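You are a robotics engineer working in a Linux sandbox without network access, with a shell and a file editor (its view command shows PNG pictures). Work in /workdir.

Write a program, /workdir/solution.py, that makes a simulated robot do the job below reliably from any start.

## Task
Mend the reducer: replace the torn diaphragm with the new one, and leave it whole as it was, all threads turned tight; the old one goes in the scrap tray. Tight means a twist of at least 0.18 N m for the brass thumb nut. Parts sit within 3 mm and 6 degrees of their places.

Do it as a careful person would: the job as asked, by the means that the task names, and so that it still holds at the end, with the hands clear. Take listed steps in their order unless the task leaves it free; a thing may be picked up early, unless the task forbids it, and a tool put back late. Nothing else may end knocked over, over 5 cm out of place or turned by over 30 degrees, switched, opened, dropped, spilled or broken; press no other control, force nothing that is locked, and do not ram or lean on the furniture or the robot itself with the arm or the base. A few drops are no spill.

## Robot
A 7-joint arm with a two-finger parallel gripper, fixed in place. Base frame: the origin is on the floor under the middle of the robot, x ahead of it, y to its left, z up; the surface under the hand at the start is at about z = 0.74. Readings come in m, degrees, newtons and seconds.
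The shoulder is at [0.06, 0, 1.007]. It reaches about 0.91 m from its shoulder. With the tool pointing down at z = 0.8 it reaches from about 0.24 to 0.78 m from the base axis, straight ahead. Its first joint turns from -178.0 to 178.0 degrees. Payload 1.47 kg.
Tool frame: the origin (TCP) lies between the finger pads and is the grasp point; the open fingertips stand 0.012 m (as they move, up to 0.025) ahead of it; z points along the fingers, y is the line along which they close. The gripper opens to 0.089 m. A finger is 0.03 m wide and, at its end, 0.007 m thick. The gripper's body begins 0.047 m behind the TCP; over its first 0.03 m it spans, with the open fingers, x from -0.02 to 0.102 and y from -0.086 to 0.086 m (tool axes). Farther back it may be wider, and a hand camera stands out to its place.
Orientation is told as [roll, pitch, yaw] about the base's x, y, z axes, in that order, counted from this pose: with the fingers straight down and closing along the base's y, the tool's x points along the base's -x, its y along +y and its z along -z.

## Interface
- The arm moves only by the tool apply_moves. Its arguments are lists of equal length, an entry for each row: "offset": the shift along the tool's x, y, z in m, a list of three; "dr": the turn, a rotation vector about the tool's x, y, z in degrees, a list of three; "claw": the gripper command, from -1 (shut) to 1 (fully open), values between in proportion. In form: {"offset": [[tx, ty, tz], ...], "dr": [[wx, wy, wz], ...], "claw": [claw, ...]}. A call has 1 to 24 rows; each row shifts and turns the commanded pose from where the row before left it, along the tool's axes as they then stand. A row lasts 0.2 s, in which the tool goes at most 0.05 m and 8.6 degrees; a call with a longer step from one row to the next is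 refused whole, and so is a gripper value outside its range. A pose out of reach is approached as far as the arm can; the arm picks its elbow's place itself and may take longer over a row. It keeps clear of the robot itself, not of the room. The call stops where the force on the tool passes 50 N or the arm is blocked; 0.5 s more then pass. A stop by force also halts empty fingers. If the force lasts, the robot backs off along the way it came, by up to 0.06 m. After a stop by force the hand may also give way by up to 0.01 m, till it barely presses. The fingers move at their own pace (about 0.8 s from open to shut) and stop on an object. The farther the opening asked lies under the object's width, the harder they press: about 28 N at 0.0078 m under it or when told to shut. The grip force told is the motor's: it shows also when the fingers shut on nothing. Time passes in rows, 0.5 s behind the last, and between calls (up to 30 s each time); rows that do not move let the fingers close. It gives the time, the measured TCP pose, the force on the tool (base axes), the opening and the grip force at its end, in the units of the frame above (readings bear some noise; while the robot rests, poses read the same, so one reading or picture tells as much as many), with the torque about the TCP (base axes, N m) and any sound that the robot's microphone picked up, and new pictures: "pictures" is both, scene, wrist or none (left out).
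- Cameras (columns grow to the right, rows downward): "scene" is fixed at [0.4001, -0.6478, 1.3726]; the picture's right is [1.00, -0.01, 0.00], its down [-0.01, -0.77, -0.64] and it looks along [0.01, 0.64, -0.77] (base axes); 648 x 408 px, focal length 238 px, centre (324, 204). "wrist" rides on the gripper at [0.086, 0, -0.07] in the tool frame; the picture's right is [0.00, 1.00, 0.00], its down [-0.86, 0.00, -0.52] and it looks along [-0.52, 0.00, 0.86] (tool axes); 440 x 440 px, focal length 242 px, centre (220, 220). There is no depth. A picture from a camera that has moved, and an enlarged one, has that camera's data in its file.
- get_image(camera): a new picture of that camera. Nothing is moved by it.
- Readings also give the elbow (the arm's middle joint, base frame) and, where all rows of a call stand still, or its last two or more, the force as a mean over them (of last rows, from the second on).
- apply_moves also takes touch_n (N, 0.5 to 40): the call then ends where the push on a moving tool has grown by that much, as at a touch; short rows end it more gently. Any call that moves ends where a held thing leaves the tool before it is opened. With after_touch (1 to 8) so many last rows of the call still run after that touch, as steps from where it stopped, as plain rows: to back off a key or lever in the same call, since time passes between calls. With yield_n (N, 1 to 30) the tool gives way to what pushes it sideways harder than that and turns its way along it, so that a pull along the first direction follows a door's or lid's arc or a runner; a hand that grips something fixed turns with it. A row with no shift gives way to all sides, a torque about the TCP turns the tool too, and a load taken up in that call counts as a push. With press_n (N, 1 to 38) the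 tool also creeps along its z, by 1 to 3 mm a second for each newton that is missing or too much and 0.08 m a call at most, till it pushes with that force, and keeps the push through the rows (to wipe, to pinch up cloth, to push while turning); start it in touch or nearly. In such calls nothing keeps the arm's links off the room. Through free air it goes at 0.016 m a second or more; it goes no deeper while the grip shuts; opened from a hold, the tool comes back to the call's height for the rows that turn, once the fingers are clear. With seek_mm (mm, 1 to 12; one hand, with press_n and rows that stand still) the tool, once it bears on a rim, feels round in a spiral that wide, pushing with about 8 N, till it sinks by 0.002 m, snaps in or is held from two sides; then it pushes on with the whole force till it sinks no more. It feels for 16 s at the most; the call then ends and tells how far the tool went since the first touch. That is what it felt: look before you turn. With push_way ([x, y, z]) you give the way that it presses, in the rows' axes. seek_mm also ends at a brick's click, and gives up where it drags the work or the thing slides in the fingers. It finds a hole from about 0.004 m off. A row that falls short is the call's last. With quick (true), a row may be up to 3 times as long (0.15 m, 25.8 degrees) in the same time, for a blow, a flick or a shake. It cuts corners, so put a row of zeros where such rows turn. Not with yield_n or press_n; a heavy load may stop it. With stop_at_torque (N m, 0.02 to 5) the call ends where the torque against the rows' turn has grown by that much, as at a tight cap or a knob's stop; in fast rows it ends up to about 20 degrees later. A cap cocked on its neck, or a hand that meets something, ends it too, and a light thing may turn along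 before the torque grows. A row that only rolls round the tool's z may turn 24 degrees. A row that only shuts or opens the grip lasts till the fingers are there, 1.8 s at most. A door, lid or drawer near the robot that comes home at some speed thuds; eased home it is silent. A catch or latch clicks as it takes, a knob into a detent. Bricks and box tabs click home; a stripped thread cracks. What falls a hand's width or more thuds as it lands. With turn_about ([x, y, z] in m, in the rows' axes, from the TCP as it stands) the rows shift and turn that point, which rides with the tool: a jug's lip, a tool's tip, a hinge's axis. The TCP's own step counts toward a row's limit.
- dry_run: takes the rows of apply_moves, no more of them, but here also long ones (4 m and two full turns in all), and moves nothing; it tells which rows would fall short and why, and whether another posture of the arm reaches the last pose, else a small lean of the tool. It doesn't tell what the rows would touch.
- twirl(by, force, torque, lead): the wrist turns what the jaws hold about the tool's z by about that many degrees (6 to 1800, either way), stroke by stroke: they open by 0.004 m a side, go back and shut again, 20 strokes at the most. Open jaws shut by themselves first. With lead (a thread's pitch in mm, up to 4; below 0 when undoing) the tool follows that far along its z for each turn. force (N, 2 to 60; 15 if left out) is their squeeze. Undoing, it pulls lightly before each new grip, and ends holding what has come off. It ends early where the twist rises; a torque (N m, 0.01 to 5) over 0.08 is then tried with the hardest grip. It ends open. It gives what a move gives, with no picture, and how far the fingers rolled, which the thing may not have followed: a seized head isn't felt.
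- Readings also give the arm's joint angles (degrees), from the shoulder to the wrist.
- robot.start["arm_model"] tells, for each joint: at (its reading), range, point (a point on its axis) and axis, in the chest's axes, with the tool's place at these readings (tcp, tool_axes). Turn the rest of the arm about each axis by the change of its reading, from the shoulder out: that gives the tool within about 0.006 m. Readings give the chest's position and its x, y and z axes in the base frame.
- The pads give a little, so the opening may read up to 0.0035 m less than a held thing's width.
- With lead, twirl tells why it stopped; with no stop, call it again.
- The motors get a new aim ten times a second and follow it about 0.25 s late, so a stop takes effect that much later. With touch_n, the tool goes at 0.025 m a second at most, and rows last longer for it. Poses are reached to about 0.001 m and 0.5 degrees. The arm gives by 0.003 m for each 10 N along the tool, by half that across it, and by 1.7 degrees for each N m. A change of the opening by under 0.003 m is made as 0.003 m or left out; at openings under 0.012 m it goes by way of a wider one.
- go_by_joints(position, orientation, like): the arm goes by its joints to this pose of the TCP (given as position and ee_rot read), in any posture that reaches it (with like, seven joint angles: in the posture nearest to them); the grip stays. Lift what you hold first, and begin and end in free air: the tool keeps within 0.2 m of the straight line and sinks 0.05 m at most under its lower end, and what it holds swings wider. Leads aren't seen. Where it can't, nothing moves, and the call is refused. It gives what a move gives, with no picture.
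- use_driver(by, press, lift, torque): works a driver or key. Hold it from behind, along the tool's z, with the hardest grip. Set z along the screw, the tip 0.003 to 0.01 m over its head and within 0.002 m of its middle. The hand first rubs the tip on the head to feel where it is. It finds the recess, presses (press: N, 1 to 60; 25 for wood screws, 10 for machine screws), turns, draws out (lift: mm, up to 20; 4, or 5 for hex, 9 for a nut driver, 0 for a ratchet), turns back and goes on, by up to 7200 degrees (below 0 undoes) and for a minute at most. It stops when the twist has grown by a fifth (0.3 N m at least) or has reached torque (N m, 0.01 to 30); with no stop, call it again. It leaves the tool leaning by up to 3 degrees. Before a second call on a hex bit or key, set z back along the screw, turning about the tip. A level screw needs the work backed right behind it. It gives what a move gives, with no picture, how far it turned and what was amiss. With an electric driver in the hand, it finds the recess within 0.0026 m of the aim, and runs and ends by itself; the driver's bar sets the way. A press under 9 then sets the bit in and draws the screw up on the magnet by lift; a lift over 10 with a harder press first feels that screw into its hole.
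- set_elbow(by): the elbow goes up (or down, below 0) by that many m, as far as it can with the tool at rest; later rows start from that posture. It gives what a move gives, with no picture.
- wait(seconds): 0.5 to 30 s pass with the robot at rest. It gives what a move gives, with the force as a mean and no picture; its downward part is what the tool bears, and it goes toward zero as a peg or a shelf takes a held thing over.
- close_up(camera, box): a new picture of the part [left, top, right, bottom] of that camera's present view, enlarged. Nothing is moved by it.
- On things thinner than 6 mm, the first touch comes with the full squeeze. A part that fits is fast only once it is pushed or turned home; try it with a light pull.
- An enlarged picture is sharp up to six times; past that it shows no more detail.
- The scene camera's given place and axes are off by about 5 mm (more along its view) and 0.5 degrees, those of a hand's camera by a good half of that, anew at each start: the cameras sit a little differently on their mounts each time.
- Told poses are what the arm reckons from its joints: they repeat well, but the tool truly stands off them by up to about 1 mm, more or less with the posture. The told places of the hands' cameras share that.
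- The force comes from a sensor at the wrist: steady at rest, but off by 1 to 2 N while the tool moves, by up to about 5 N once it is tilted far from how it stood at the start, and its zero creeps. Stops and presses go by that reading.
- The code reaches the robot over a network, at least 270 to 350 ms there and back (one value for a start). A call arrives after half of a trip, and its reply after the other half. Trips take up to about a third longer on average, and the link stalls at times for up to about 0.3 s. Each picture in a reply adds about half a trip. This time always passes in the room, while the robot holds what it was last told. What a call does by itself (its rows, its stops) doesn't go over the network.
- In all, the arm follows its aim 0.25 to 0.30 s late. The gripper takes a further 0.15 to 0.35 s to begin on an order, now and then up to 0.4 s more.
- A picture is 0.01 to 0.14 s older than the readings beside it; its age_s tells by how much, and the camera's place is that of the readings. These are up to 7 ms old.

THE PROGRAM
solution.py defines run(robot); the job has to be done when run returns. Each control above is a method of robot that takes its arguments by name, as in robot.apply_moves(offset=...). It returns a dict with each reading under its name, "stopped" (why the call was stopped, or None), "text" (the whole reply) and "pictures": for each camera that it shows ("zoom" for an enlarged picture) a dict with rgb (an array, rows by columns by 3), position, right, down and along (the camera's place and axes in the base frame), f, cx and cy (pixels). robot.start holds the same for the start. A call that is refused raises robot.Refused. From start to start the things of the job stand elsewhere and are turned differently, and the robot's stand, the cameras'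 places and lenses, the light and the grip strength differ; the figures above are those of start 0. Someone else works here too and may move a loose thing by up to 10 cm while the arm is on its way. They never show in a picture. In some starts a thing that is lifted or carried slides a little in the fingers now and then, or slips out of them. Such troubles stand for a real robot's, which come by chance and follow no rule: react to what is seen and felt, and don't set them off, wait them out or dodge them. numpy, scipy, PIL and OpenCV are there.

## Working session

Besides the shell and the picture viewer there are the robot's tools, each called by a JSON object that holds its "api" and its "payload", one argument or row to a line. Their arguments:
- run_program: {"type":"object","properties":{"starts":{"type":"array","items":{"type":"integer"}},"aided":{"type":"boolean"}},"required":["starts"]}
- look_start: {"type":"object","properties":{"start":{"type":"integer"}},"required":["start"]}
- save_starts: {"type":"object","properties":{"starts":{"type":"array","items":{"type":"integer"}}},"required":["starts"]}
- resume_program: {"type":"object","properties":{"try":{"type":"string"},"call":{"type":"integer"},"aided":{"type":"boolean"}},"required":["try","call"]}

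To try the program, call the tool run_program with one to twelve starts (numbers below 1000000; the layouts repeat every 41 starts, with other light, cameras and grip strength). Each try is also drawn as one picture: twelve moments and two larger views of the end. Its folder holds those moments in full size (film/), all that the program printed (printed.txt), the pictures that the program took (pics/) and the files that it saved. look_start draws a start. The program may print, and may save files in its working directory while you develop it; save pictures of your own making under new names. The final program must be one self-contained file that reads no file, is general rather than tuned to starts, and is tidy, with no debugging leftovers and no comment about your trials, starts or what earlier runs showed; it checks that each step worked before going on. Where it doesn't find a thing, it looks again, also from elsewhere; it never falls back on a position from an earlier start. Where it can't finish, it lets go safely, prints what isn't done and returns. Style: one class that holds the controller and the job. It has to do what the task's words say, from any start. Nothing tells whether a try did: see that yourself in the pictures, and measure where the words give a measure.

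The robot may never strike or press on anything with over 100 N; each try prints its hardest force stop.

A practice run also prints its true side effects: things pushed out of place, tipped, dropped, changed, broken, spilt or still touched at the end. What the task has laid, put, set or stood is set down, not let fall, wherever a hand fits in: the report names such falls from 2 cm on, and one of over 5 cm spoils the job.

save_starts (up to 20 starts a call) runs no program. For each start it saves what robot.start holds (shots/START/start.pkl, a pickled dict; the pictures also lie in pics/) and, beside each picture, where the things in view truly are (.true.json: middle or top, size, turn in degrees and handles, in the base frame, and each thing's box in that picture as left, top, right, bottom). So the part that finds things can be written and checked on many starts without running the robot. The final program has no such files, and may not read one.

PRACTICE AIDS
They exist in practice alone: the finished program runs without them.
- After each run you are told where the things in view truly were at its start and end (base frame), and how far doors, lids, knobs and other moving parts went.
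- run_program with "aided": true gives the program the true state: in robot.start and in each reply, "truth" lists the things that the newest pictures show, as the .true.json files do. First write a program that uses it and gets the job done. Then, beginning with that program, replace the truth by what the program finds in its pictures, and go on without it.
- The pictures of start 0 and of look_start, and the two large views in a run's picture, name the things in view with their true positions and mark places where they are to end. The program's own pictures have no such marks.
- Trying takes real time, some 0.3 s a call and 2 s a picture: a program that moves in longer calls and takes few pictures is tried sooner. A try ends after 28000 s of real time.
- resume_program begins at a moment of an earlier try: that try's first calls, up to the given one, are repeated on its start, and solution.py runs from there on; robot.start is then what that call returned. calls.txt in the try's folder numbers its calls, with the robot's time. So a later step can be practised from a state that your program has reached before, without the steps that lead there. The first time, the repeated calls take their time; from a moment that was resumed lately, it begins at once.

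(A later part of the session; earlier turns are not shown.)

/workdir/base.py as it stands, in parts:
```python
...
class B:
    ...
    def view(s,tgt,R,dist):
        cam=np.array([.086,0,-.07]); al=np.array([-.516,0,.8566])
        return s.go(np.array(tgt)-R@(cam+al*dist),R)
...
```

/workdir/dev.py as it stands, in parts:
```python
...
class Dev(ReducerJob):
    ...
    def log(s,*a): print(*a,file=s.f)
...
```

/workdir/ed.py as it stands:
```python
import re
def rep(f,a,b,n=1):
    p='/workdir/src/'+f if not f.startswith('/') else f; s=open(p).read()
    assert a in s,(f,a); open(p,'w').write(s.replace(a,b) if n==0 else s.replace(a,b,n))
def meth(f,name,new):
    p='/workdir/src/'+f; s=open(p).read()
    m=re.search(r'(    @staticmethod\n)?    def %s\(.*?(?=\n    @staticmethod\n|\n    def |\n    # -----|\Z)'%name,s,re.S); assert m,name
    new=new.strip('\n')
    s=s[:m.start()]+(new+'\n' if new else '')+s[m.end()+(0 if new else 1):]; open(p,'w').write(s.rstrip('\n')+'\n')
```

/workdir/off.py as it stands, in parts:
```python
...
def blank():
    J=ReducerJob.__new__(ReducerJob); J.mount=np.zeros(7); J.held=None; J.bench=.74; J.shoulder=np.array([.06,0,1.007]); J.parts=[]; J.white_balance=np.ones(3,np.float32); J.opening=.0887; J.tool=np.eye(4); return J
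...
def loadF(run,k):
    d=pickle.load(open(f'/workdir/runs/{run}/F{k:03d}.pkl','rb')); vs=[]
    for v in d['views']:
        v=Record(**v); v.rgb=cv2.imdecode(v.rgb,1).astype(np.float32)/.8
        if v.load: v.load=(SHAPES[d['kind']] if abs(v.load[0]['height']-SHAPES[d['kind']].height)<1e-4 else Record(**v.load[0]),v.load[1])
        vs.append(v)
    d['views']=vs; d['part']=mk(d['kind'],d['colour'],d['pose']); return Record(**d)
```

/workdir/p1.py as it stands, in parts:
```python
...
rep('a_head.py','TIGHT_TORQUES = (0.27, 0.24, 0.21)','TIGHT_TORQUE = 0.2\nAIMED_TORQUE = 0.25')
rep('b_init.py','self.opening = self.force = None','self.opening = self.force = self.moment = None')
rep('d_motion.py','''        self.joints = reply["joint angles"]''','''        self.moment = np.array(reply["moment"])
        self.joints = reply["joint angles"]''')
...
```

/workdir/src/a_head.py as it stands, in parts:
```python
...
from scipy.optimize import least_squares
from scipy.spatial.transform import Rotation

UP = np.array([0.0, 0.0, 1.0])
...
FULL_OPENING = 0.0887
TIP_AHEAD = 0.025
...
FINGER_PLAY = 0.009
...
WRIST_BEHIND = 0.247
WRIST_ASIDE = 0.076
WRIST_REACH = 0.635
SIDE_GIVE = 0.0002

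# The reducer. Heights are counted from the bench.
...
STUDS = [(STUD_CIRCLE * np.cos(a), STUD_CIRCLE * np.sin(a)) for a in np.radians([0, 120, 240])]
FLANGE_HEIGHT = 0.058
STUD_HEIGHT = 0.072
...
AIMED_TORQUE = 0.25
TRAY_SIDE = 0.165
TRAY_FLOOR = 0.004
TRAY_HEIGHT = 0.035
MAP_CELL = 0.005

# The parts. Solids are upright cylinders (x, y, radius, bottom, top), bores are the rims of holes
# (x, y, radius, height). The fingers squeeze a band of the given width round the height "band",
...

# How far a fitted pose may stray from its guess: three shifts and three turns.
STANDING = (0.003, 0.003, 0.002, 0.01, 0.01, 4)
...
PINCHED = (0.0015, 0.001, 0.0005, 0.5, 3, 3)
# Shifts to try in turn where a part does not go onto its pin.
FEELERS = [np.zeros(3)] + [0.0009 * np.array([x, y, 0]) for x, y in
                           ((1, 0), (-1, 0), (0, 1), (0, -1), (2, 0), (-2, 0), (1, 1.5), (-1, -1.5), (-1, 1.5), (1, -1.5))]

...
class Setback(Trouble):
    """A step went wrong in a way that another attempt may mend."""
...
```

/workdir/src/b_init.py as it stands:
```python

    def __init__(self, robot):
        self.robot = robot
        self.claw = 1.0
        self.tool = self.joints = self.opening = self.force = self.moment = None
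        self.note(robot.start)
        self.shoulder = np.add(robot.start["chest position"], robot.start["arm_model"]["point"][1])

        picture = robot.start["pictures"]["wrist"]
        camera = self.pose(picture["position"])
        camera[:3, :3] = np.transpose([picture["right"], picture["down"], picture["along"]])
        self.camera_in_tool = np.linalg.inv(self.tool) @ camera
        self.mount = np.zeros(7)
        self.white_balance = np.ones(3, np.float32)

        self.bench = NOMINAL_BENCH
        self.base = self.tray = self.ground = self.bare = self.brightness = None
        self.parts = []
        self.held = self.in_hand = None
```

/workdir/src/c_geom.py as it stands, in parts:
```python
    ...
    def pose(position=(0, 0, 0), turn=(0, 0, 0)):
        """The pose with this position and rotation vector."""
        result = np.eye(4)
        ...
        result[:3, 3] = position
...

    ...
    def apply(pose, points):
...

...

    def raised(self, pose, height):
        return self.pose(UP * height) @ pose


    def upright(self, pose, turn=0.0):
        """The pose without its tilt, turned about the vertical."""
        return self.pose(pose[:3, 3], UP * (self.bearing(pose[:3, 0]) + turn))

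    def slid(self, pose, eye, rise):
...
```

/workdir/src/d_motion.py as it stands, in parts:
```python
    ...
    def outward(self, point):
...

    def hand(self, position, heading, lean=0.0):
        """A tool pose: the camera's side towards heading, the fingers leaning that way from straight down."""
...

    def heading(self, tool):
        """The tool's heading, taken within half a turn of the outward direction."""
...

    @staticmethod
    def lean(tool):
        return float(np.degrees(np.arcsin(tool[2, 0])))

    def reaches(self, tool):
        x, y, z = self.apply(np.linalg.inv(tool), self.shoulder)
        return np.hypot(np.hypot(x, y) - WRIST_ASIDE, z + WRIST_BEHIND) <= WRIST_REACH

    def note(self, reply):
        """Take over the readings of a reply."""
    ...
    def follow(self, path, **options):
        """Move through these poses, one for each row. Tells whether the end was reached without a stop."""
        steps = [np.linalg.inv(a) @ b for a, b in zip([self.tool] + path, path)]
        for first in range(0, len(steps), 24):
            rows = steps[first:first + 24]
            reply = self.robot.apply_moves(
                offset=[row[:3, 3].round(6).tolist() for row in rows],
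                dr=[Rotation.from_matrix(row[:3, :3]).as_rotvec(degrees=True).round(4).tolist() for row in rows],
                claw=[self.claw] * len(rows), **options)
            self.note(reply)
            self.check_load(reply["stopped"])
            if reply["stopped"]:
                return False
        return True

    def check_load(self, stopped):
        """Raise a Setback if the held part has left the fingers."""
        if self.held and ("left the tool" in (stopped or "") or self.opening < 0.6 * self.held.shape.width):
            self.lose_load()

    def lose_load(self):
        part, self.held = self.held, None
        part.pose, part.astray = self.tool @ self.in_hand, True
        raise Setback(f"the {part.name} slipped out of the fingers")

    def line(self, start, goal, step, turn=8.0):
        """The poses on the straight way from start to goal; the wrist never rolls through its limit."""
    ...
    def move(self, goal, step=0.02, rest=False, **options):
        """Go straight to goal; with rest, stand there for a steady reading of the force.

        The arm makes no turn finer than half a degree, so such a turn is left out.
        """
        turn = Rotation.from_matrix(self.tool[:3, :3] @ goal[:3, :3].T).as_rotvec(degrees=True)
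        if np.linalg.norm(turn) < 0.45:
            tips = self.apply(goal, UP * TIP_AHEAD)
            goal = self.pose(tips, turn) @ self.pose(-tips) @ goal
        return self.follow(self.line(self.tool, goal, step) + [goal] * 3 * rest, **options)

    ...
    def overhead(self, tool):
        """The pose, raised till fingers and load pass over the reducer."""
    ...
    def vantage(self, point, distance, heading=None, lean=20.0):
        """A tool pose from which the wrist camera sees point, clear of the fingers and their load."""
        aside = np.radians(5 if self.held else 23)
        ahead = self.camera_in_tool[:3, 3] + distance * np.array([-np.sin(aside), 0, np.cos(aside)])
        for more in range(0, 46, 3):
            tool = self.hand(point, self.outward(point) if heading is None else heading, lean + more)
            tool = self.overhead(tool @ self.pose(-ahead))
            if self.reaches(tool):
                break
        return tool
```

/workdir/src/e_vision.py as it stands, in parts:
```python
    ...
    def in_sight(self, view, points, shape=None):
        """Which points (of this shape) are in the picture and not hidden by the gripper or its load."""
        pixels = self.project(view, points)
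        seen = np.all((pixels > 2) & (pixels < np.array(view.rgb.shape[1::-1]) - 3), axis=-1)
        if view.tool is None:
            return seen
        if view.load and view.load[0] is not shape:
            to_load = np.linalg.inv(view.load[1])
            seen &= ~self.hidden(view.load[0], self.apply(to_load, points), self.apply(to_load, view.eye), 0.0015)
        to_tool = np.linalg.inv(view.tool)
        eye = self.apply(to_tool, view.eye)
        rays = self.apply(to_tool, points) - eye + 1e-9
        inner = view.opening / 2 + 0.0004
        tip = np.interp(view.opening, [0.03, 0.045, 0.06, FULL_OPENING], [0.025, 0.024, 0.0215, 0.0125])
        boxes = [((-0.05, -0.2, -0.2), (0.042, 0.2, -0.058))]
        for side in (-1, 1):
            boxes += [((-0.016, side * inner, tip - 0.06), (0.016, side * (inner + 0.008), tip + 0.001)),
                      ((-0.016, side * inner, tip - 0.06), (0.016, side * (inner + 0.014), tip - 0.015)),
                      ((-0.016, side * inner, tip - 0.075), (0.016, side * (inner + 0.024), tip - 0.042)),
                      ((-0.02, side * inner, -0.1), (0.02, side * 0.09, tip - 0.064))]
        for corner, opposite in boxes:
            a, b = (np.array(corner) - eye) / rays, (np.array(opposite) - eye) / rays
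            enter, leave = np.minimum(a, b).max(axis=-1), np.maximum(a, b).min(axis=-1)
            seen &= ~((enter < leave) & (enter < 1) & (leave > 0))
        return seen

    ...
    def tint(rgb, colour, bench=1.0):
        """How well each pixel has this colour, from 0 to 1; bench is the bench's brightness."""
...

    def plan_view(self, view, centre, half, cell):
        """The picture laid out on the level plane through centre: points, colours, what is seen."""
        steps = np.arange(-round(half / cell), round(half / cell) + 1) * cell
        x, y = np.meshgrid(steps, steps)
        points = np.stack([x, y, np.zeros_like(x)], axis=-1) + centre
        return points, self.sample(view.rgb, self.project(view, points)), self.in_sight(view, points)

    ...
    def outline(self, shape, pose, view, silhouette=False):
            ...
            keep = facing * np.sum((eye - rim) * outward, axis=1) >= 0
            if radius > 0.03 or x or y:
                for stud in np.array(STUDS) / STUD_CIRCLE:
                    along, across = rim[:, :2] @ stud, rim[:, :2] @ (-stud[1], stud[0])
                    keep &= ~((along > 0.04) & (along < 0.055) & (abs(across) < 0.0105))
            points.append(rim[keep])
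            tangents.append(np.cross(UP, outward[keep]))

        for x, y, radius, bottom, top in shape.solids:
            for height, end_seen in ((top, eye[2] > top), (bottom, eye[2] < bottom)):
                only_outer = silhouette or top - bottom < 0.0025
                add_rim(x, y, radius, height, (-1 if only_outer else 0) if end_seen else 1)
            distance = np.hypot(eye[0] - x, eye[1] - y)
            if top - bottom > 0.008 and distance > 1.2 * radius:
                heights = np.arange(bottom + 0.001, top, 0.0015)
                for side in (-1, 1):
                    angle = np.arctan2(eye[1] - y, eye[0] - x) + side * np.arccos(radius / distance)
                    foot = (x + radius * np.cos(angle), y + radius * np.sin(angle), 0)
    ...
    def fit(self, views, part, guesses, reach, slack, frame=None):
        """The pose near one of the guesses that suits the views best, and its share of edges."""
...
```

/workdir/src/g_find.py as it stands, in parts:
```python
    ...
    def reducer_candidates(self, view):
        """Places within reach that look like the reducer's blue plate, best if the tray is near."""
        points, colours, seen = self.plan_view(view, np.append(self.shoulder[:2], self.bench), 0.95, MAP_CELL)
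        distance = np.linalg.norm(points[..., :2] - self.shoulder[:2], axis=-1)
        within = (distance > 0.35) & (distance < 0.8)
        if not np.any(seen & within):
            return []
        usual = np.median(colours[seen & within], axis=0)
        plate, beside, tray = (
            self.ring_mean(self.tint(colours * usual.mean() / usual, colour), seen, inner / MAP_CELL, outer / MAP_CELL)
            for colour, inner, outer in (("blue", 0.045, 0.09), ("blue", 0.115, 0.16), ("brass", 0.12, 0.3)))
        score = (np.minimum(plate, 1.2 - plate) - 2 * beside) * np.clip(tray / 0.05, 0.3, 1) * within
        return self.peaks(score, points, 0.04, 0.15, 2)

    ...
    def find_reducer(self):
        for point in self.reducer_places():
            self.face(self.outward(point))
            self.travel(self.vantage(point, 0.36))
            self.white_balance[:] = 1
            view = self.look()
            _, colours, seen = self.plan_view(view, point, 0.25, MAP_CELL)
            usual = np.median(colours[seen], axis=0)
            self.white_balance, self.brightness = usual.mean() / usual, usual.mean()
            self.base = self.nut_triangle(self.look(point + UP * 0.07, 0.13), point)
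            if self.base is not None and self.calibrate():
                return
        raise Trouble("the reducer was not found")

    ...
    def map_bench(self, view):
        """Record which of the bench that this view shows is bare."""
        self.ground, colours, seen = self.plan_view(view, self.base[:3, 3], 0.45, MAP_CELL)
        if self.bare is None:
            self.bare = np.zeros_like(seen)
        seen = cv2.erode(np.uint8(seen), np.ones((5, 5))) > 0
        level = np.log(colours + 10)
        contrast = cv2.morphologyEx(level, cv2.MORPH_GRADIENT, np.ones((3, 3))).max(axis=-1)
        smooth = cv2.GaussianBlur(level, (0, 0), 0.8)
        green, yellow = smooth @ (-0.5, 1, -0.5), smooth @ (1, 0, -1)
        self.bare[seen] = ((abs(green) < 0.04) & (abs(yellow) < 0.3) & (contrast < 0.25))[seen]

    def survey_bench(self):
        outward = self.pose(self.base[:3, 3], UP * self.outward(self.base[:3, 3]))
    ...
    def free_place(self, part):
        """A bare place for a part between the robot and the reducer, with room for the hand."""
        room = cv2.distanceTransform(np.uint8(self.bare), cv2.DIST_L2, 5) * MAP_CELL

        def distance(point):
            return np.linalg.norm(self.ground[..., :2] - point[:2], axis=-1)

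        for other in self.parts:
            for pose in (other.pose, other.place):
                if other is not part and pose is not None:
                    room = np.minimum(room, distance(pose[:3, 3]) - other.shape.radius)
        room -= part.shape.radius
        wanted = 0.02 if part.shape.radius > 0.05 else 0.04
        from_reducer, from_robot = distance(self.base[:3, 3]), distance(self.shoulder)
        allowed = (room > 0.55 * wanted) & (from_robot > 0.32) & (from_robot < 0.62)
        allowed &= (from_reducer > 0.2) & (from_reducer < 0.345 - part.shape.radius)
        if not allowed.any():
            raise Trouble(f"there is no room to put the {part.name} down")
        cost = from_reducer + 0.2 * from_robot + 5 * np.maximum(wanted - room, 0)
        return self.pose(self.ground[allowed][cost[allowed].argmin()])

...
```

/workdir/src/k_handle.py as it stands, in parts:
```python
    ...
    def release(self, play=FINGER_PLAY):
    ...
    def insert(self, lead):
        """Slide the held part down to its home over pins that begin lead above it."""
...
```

```bash
cd /workdir && cut -c1-700 runs/018_start10/log.txt
```

```text
{'stopped': 'None', 'text': 'every row is in reach', 'every row is in reach': '', 'truth': "[{'name': 'diaphragm', 'centre': [0.598, 0.191, 0.751], 'size': [0.127, 0.118, 0.022], 'yaw': 55.0, 'tilt': 0, 'foot_top_z': [0.74, 0.762]}, {'name': 'reducer cover', 'centre': [0.673, 0.0, 0.827], 'size': [0.127, 0.118, 0.055], 'yaw': -90.0, 'tilt': 0, 'foot_top_z': [0.8, 0.855]}, {'name': 'brass thumb nut', 'centre': [0.72, 0.0, 0.817], 'size': [0.026, 0.026, 0.025], 'yaw': -90.0, 'tilt': 0, 'fo", 'pictures': '{}'}
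{'stopped': 'None', 'text': 'would fall short: row 14 (row 14: joint 4 at its end (1 is at the shoulder); short by 0.027 m and 10.0 degrees; another posture of the arm reaches the last pose)', 'would fall short': 'row 14 (row 14: joint 4 at its end (1 is at the shoulder); short by 0.027 m and 10.0 degrees; another posture of the arm reaches the last pose)', 'truth': "[{'name': 'diaphragm', 'centre': [0.598, 0.191, 0.751], 'size': [0.127, 0.118, 0.022], 'yaw': 55.0, 'tilt': 0, 'foot_top_z': [0.74, 0.762]}, {'name': 'reducer cover', 'centre': [0.673, 0.0, 0.827], 'size': [0.127, 0.118, 0.055], 'yaw': -90.0, 'tilt': 0, 'foot_top_z': [0.8, 0.855]}, {'name': 'brass thumb nut', 'centre': [0.72, 0.
-25 0.2 ['0.24:every row is in reach', '0.21:every row is in reach', '0.15:every row is in reach', '0.07:would fall short: row ', '0.15:every row is in reach']
-25 0.26 ['0.30:every row is in reach', '0.27:every row is in reach', '0.21:every row is in reach', '0.13:every row is in reach', '0.21:every row is in reach']
-25 0.34 ['0.38:every row is in reach', '0.35:every row is in reach', '0.28:every row is in reach', '0.20:every row is in reach', '0.28:every row is in reach']
-25 0.42 ['0.46:every row is in reach', '0.43:every row is in reach', '0.36:every row is in reach', '0.28:every row is in reach', '0.36:every row is in reach']
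-25 0.5 ['0.54:every row is in reach', '0.51:every row is in reach', '0.44:every row is in reach', '0.36:every row is in reach', '0.44:every row is in reach']
-25 0.58 ['0.62:every row is in reach', '0.59:every row is in reach', '0.51:every row is in reach', '0.44:every row is in reach', '0.51:every row is in reach']
0 0.2 ['0.13:every row is in reach', '0.13:every row is in reach', '0.13:every row is in reach', '0.13:every row is in reach', '0.13:every row is in reach']
0 0.26 ['0.18:every row is in reach', '0.18:every row is in reach', '0.18:every row is in reach', '0.18:every row is in reach', '0.18:every row is in reach']
0 0.34 ['0.26:every row is in reach', '0.26:every row is in reach', '0.26:every row is in reach', '0.26:every row is in reach', '0.26:every row is in reach']
0 0.42 ['0.34:every row is in reach', '0.34:every row is in reach', '0.34:every row is in reach', '0.34:every row is in reach', '0.34:every row is in reach']
0 0.5 ['0.42:every row is in reach', '0.42:every row is in reach', '0.42:every row is in reach', '0.42:every row is in reach', '0.42:every row is in reach']
0 0.58 ['0.50:every row is in reach', '0.50:every row is in reach', '0.50:every row is in reach', '0.50:every row is in reach', '0.50:every row is in reach']
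20 0.2 ['0.16:every row is in reach', '0.18:every row is in reach', '0.23:every row is in reach', '0.28:every row is in reach', '0.23:every row is in reach']
20 0.26 ['0.18:every row is in reach', '0.21:every row is in reach', '0.27:every row is in reach', '0.32:every row is in reach', '0.27:every row is in reach']
20 0.34 ['0.24:every row is in reach', '0.27:every row is in reach', '0.33:every row is in reach', '0.38:every row is in reach', '0.33:every row is in reach']
20 0.42 ['0.30:every row is in reach', '0.33:every row is in reach', '0.40:every row is in reach', '0.45:every row is in reach', '0.40:every row is in reach']
20 0.5 ['0.38:every row is in reach', '0.40:every row is in reach', '0.47:every row is in reach', '0.53:every row is in reach', '0.47:every row is in reach']
20 0.58 ['0.45:every row is in reach', '0.48:every row is in reach', '0.54:every row is in reach', '0.60:every row is in reach', '0.54:every row is in reach']
{'stopped': 'None', 'text': 'would fall short: row 8, 9, 10, 11, 12, 13 (row 8: joint 4 at its end (1 is at the shoulder); short by 0.005 m and 1.0 degrees; no clear posture reaches the last pose from here)', 'would fall short': 'row 8, 9, 10, 11, 12, 13 (row 8: joint 4 at its end (1 is at the shoulder); short by 0.005 m and 1.0 degrees; no clear posture reaches the last pose from here)', 'truth': "[{'name': 'diaphragm', 'centre': [0.598, 0.191, 0.751], 'size': [0.127, 0.118, 0.022], 'yaw': 55.0, 'tilt': 0, 'foot_top_z': [0.74, 0.762]}, {'name': 'reducer cover', 'centre': [0.673, 0.0, 0.827], 'size': [0.127, 0.118, 0.055], 'yaw': -90.0, 'tilt': 0, 'foot_top_z': [0.8, 0.855]}, {'name': 'brass
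{'stopped': 'None', 'text': 'would fall short: row 9, 10, 11, 12, 13 (row 9: joint 2, 4 at its end (1 is at the shoulder); short by 0.009 m and 2.0 degrees; another posture of the arm reaches the last pose)', 'would fall short': 'row 9, 10, 11, 12, 13 (row 9: joint 2, 4 at its end (1 is at the shoulder); short by 0.009 m and 2.0 degrees; another posture of the arm reaches the last pose)', 'truth': "[{'name': 'diaphragm', 'centre': [0.598, 0.191, 0.751], 'size': [0.127, 0.118, 0.022], 'yaw': 55.0, 'tilt': 0, 'foot_top_z': [0.74, 0.762]}, {'name': 'reducer cover', 'centre': [0.673, 0.0, 0.827], 'size': [0.127, 0.118, 0.055], 'yaw': -90.0, 'tilt': 0, 'foot_top_z': [0.8, 0.855]}, {'name': 'brass
55 0.2 ['0.05:would fall short: row ', '0.10:would fall short: row ', '0.23:every row is in reach', '0.33:every row is in reach', '0.23:every row is in reach']
{'stopped': 'None', 'text': "would fall short: row 10, 11, 12 (row 10: the arm would meet the robot's body; short by 0.012 m and 2.0 degrees; no clear posture reaches the last pose from here; it does with the tool turned by [-12.0, 21.0, -17.0] degrees about the base axes)", 'would fall short': "row 10, 11, 12 (row 10: the arm would meet the robot's body; short by 0.012 m and 2.0 degrees; no clear posture reaches the last pose from here; it does with the tool turned by [-12.0, 21.0, -17.0] degrees about the base axes)", 'truth': "[{'name': 'diaphragm', 'centre': [0.598, 0.191, 0.751], 'size': [0.127, 0.118, 0.022], 'yaw': 55.0, 'tilt': 0, 'foot_top_z': [0.74, 0.762]}, {'name': 'reducer cover
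55 0.26 ['0.11:would fall short: row ', '0.13:every row is in reach', '0.27:every row is in reach', '0.38:every row is in reach', '0.27:every row is in reach']
55 0.34 ['0.18:would fall short: row ', '0.19:every row is in reach', '0.33:every row is in reach', '0.45:every row is in reach', '0.33:every row is in reach']
55 0.42 ['0.23:every row is in reach', '0.26:every row is in reach', '0.40:every row is in reach', '0.53:every row is in reach', '0.40:every row is in reach']
55 0.5 ['0.30:every row is in reach', '0.33:every row is in reach', '0.47:every row is in reach', '0.61:every row is in reach', '0.47:every row is in reach']
55 0.58 ['0.37:every row is in reach', '0.40:every row is in reach', '0.55:every row is in reach', '0.68:would fall short: row ', '0.55:every row is in reach']
```

```bash
cd /workdir && cp -r src src_v1 && cat > p2.py <<'EOF'
from ed import *
import re
p='/workdir/src/a_head.py'; s=open(p).read()
s=s.replace('from scipy.spatial.transform','from scipy.spatial.distance import cdist\nfrom scipy.spatial.transform')
s=s.replace('''WRIST_REACH = 0.635
SIDE_GIVE = 0.0002
''','''WRIST_REACH = (0.19, 0.635)
MOST_TURN = 135
LEAST_LEAN, MOST_LEAN = -25, 55
SIDE_GIVE = 0.0002
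CLEARANCE = 0.01
''')
s=s.replace('TRAY_SIDE = 0.165','PLATE_SIDE = 0.17\nTRAY_SIDE = 0.165')
a=s.index('# The parts. Solids'); b=s.index('# How far a fitted')
s=s[:a]+'''# The parts. Solids are upright cylinders (x, y, radius, bottom, top) whose edges show in pictures;
# bulk is more of them that only hide things and take up room. Bores are the rims of holes (x, y,
# radius, height). The fingers squeeze a band of the given width round the height "band", their
# tips reaching down to "tips". A part looks the same when turned by its period (0: round).
SHAPES = {
    "nut": Record(
        solids=[(0, 0, 0.0127, 0.012, 0.025), (0, 0, 0.0105, 0.0, 0.003), (0, 0, 0.0068, 0.003, 0.012)],
        bulk=[],
        bores=[(0, 0, 0.0031, 0.025)],
        radius=0.013, height=0.025, width=0.026, band=0.0185, tips=0.008, period=0),
    "cover": Record(
        solids=[(0, 0, 0.046, 0.0, 0.005), (0, 0, 0.024, 0.005, 0.043)]
        + [(x, y, 0.0115, 0.0, 0.005) for x, y in STUDS],
        bulk=[(0, 0, 0.008, 0.043, 0.055)],
        bores=[(x, y, 0.0036, 0.005) for x, y in STUDS],
        radius=0.072, height=0.055, width=0.048, band=0.03, tips=0.017, period=120),
    "spring": Record(
        solids=[(0, 0, 0.0138, 0.001, 0.029)],
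        bulk=[],
        bores=[],
        radius=0.014, height=0.03, width=0.028, band=0.018, tips=0.007, period=0),
    "seat": Record(
        solids=[(0, 0, 0.0185, 0.0, 0.009)],
        bulk=[(0, 0, 0.015, 0.009, 0.04)],  # The spring, which is carried standing on its seat.
        bores=[],
        radius=0.0185, height=0.039, width=0.037, band=0.005, tips=0.0018, period=0),
    "diaphragm": Record(
        solids=[(0, 0, 0.046, 0.0, 0.002), (0, 0, 0.019, 0.002, 0.003), (0, 0, 0.007, 0.003, 0.0215)]
        + [(x, y, 0.0115, 0.0, 0.002) for x, y in STUDS],
        bulk=[],
        bores=[(x, y, 0.0036, 0.002) for x, y in STUDS],
        radius=0.072, height=0.022, width=0.014, band=0.013, tips=0.0045, period=120),
}
TOPPLED = 35  # A part that is tilted more than this has fallen over.

# The room that the reducer's body and the tray take up.
SQUARE = [point for step in np.linspace(-0.5, 0.5, 21) for side in (-0.5, 0.5)
          for point in ((step, side), (side, step))]
BODY = Record(
    solids=[(0, 0, 0.08, 0.0, 0.045), (0, 0, 0.05, 0.0, FLANGE_HEIGHT)]
    + [(x, y, radius, 0.0, top) for x, y in STUDS for radius, top in ((0.012, FLANGE_HEIGHT), (0.003, STUD_HEIGHT))],
    bulk=[(x * (PLATE_SIDE - 0.02), y * (PLATE_SIDE - 0.02), 0.01, 0.0, 0.01) for x, y in SQUARE])
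TRAY = Record(
    solids=[(0, 0, TRAY_SIDE / 2, -TRAY_FLOOR, 0.0)],
    bulk=[(x * TRAY_SIDE, y * TRAY_SIDE, 0.005, 0.0, TRAY_HEIGHT - TRAY_FLOOR) for x, y in SQUARE])

'''+s[b:]
s=s.replace('''FEELERS = [np.zeros(3)] + [0.0009 * np.array([x, y, 0]) for x, y in
                           ((1, 0), (-1, 0), (0, 1), (0, -1), (2, 0), (-2, 0), (1, 1.5), (-1, -1.5), (-1, 1.5), (1, -1.5))]''',
'''FEELERS = [0.0009 * np.array([x, y, 0]) for x, y in
           ((0, 0), (1, 0), (-1, 0), (0, 1), (0, -1), (2, 0), (-2, 0), (1, 1.5), (-1, -1.5), (-1, 1.5), (1, -1.5))]''')
s=s.rstrip('\n')+'\n'
open(p,'w').write(s)

rep('b_init.py','self.ground = self.bare = self.brightness','self.ground = self.bare = self.room = self.brightness')
rep('c_geom.py','    # -----','\n    # -----')
meth('c_geom.py','raised','''
    def raised(self, pose, height):
        return self.pose(UP * height) @ pose

    def turned(self, pose, centre, turn):
        """The pose turned about a point by this rotation vector."""
        return self.pose(centre, turn) @ self.pose(-centre) @ pose
''')
open('src/c_geom.py','a').write('''
    def cylinders(self, shape, pose):
        """Upright cylinders (x, y, radius, bottom, top) that enclose a shape in this pose."""
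        x, y, radius, bottom, top = np.transpose(shape.solids + shape.bulk)
        x, y, z = self.apply(pose, np.column_stack([x, y, (bottom + top) / 2])).T
        half, slant = (top - bottom) / 2, np.hypot(*pose[:2, 2])
        rise = half * abs(pose[2, 2]) + radius * slant
        return np.column_stack([x, y, np.hypot(radius, half * slant), z - rise, z + rise])
''')

meth('d_motion.py','reaches','''
    def reaches(self, tool):
        x, y, z = self.apply(np.linalg.inv(tool), self.shoulder)
        return WRIST_REACH[0] <= np.hypot(np.hypot(x, y) - WRIST_ASIDE, z + WRIST_BEHIND) <= WRIST_REACH[1]
''')
meth('d_motion.py','check_load','''
    def check_load(self, stopped):
        """Raise a Setback if the held part has left the fingers or is caught on something."""
        if self.held and ("left the tool" in (stopped or "") or self.opening < 0.6 * self.held.shape.width):
            self.lose_load()
        if self.held and np.linalg.norm(self.force) > 25:
            name = self.held.name
            self.release()
            raise Setback(f"the {name} is caught")
''')
rep('d_motion.py','''            tips = self.apply(goal, UP * TIP_AHEAD)
            goal = self.pose(tips, turn) @ self.pose(-tips) @ goal
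''','''            goal = self.turned(goal, self.apply(goal, UP * TIP_AHEAD), turn)
''')
rep('d_motion.py','''        for more in range(0, 46, 3):
            tool = self.hand(point, self.outward(point) if heading is None else heading, lean + more)
            tool = self.overhead(tool @ self.pose(-ahead))
            if self.reaches(tool):
                break
        return tool
''','''        heading = self.outward(point) if heading is None else heading
        tools = [self.overhead(self.hand(point, heading, lean + more) @ self.pose(-ahead))
                 for more in sorted(range(-24, 46, 3), key=abs)]
        return next(filter(self.reaches, tools), tools[0])
''')
open('src/d_motion.py','a').write('''
    # ---------------------------------------------------------------- room for the hand

    @staticmethod
    def finger_boxes(opening):
        """Boxes in the tool frame, as pairs of corners, that enclose the fingers."""
        inner = opening / 2 + 0.0004
        tip = np.interp(opening, [0.03, 0.045, 0.06, FULL_OPENING], [0.025, 0.024, 0.0215, 0.0125])
        sections = ((0.016, inner + 0.008, tip - 0.06, tip + 0.001), (0.016, inner + 0.014, tip - 0.06, tip - 0.015),
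                    (0.016, inner + 0.024, tip - 0.075, tip - 0.042), (0.02, 0.09, -0.1, tip - 0.064))
        return [((-x, side * inner, back), (x, side * outer, front))
                for x, outer, back, front in sections for side in (-1, 1)]

    def intrusions(self, tool, part, margin):
        """How deep points of the hand round a part, and of its load, reach into things grown sideways by margin."""
        boxes = self.finger_boxes(part.shape.width + (0 if self.held else FINGER_PLAY))
        points = [(x, y, b[2]) for a, b in boxes
                  for x in np.linspace(a[0], b[0], 5) for y in np.linspace(a[1], b[1], 3)]
        points += [(x, y, -0.047) for x in np.linspace(-0.02, 0.102, 9) for y in np.linspace(-0.086, 0.086, 11)]
        probes = np.insert(self.apply(tool, points), 2, 0.0, axis=1)
        if self.held:
            probes = np.vstack([probes, self.cylinders(part.shape, tool @ self.in_hand)[:, :4]])
        things = [(BODY, self.base), (TRAY, self.tray)]
        things += [(other.shape, other.pose) for other in self.parts if other is not part]
        things = np.vstack([self.cylinders(shape, pose) for shape, pose in things if pose is not None])
        near = cdist(probes[:, :2], things[:, :2]) < probes[:, 2:3] + things[:, 2] + margin
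        return np.where(near, things[:, 4], self.bench).max(axis=1) - probes[:, 3]

    def strain(self, tool, part):
        """How ill a tool pose at a part suits: for things in the way, the wrist's turn and the reach."""
        turn = abs(self.heading(tool) - self.outward(tool[:3, 3]))
        if turn > MOST_TURN or not (self.reaches(tool) and self.reaches(self.raised(self.overhead(tool), 0.01))):
            return np.inf
        return np.maximum(self.intrusions(tool, part, 0.002) - 0.001, 0).sum() / 0.002 + turn / 90

    def hover(self, tool):
        """The pose at the height where hand and load just pass over what is under them."""
        load = self.cylinders(self.held.shape, tool @ self.in_hand)
        cells = np.clip((load[:, :2] - self.ground[0, 0, :2]) / MAP_CELL + 0.5, 0, len(self.room) - 1).astype(int)
        cluttered = np.any(self.room[cells[:, 1], cells[:, 0]] < load[:, 2] + CLEARANCE)
        over_clutter = self.bench + 0.02 * cluttered - load[:, 3].min()
        return self.raised(tool, max(self.intrusions(tool, self.held, CLEARANCE).max(), over_clutter) + CLEARANCE)

    def carry(self, goal):
        """Take the held part to goal, keeping it low so that it cannot fall far."""
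        corners = [self.tool, *map(self.hover, [self.tool] + self.line(self.tool, goal, 0.005, 2.6))]
        path = [tool for a, b in zip(corners, corners[1:]) for tool in self.line(a, b, 0.0051, 2.7)]
        if not (self.follow(path[2:-1:3] + path[-1:]) and self.move(goal, 0.005, touch_n=6)):
            raise Setback("the arm was stopped on its way")
''')

rep('e_vision.py','''        inner = view.opening / 2 + 0.0004
        tip = np.interp(view.opening, [0.03, 0.045, 0.06, FULL_OPENING], [0.025, 0.024, 0.0215, 0.0125])
        boxes = [((-0.05, -0.2, -0.2), (0.042, 0.2, -0.058))]
        for side in (-1, 1):
            boxes += [((-0.016, side * inner, tip - 0.06), (0.016, side * (inner + 0.008), tip + 0.001)),
                      ((-0.016, side * inner, tip - 0.06), (0.016, side * (inner + 0.014), tip - 0.015)),
                      ((-0.016, side * inner, tip - 0.075), (0.016, side * (inner + 0.024), tip - 0.042)),
                      ((-0.02, side * inner, -0.1), (0.02, side * 0.09, tip - 0.064))]
        for corner, opposite in boxes:
''','''        for corner, opposite in self.finger_boxes(view.opening) + [((-0.05, -0.2, -0.2), (0.042, 0.2, -0.058))]:
''')
rep('e_vision.py','''        for x, y, radius, bottom, top in shape.solids:
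            a = (bottom''','''        for x, y, radius, bottom, top in shape.solids + shape.bulk:
            a = (bottom''')
rep('e_vision.py','''    def plan_view(''','''    @staticmethod
    def balance(colours):
        """The gains that turn the commonest of these colours grey."""
        level = np.log(colours + 1)
        return np.exp(np.median(level.mean(axis=1, keepdims=True) - level, axis=0))

    def plan_view(''')
rep('g_find.py','''            usual = np.median(colours[seen], axis=0)
            self.white_balance, self.brightness = usual.mean() / usual, usual.mean()
''','''            self.white_balance, self.brightness = self.balance(colours[seen]), np.median(colours[seen])
''')
rep('g_find.py','''        usual = np.median(colours[seen & within], axis=0)
''','''        colours *= self.balance(colours[seen & within])
''')
rep('g_find.py','self.tint(colours * usual.mean() / usual, colour)','self.tint(colours, colour)')
rep('g_find.py','''(contrast < 0.25))[seen]
''','''(contrast < 0.25))[seen]
        self.room = cv2.distanceTransform(np.uint8(self.bare), cv2.DIST_L2, 5) * MAP_CELL
''')
rep('g_find.py','''        room = cv2.distanceTransform(np.uint8(self.bare), cv2.DIST_L2, 5) * MAP_CELL

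''','''        room = self.room.copy()

''')
EOF
python3 p2.py; cat t_coarse.py | head -20; python3 t_coarse.py | tail -32 | cut -c1-120
cat > t4.py <<'EOF'
from off import *
import re
J=blank()
for r in sorted(glob.glob('runs/01[67]_start*'))[:9]:
  for l in open(r+'/log.txt'):
    if 'check_grip diaphragm' in l:
      d=loadF(r[5:],int(l.split()[0][1:])); v=d.views[0]; T=v.tool; out=[]
      for s in np.arange(.6,1.01,.02):
        S=T@np.diag([1,s,1,1])@np.linalg.inv(T)
        p,sh=J.fit([v],d.part,[S@d.guesses[0]],.003,PINCHED,T[:3,:3]); out.append((round(sh,2),round(s,2)))
      print(r[9:],l.split()[0],d.colour,'open',round(v.opening/.014,2),sorted(out)[::-1][:2])
EOF
python3 t4.py | sed 's/np.float64//g'
```

```text
from off import *
ims=[]
for s in range(30):
    d=pickle.load(open(f'shots/{s}/start.pkl','rb'))
    t=json.load(open(glob.glob(f'shots/{s}/pics/*scene.true.json')[0])); t=t if isinstance(t,list) else t['things']
    J=blank(); v=J.make_view(d['pictures']['scene'],False)
    c=[x for x in t if x['name']=='reducer cover']
    if c: c=c[0]; a=np.radians(c['yaw']+90); c=np.array(c['centre'][:2])-.0128*np.array([np.cos(a),np.sin(a)])
    else: c=np.zeros(2)
    print(s,[(round(sc,2),round(J.gap(p,c),3)) for sc,p in J.reducer_candidates(v)])
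0 [(0.37, 0.019)]
1 [(0.3, 0.025)]
2 [(0.29, 0.016)]
3 [(0.34, 0.018)]
4 [(0.22, 0.01), (0.07, 0.748)]
5 [(0.28, 0.01), (0.15, 0.864)]
6 [(0.42, 0.011)]
7 [(0.25, 0.011), (0.16, 0.872)]
8 [(0.46, 0.007)]
9 [(0.22, 0.016), (0.21, 0.868)]
10 [(0.23, 0.02), (0.08, 0.807)]
11 [(0.42, 0.014)]
12 [(0.34, 0.029)]
13 [(0.39, 0.009)]
14 [(0.35, 0.027)]
15 [(0.35, 0.007), (0.11, 0.843)]
16 [(0.44, 0.004), (0.05, 0.738)]
17 [(0.39, 0.009)]
18 [(0.25, 0.011), (0.14, 0.834)]
19 [(0.35, 0.015), (0.12, 0.871)]
20 [(0.35, 0.014), (0.11, 0.705)]
21 [(0.3, 0.011), (0.05, 0.737)]
22 [(0.14, 0.827), (0.11, 0.014)]
23 [(0.28, 0.015), (0.07, 0.828)]
24 [(0.32, 0.031)]
25 [(0.35, 0.02)]
26 [(0.45, 0.004)]
27 [(0.34, 0.011), (0.08, 0.832)]
28 [(0.35, 0.014)]
29 [(0.28, 0.015)]
start0 F67 brown open 0.99 [(0.72, (1.0)), (0.64, (0.98))]
start0 F76 red open 0.87 [(0.66, (0.9)), (0.62, (0.94))]
start0 F77 red open 0.87 [(0.65, (0.92)), (0.61, (0.94))]
start1 F66 brown open 0.68 [(0.74, (0.68)), (0.64, (0.66))]
start1 F73 red open 0.92 [(0.85, (0.9)), (0.78, (0.92))]
start1 F74 red open 0.92 [(0.81, (0.9)), (0.76, (0.92))]
start2 F67 brown open 0.69 [(0.6, (0.7)), (0.57, (0.72))]
start2 F74 red open 0.92 [(0.7, (0.92)), (0.69, (0.9))]
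start2 F75 red open 0.92 [(0.71, (0.92)), (0.67, (0.9))]
start4 F67 brown open 1.0 [(0.75, (1.0)), (0.67, (0.98))]
start4 F74 red open 0.88 [(0.76, (0.9)), (0.74, (0.88))]
start4 F75 red open 0.88 [(0.82, (0.9)), (0.77, (0.88))]
start5 F67 brown open 0.69 [(0.74, (0.68)), (0.64, (0.7))]
start5 F74 red open 0.91 [(0.69, (0.92)), (0.68, (0.9))]
start5 F75 red open 0.91 [(0.7, (0.92)), (0.66, (0.94))]
start12 F67 brown open 1.0 [(0.85, (1.0)), (0.66, (0.98))]
start12 F74 red open 0.85 [(0.85, (0.88)), (0.77, (0.86))]
start12 F75 red open 0.85 [(0.82, (0.88)), (0.68, (0.86))]
```

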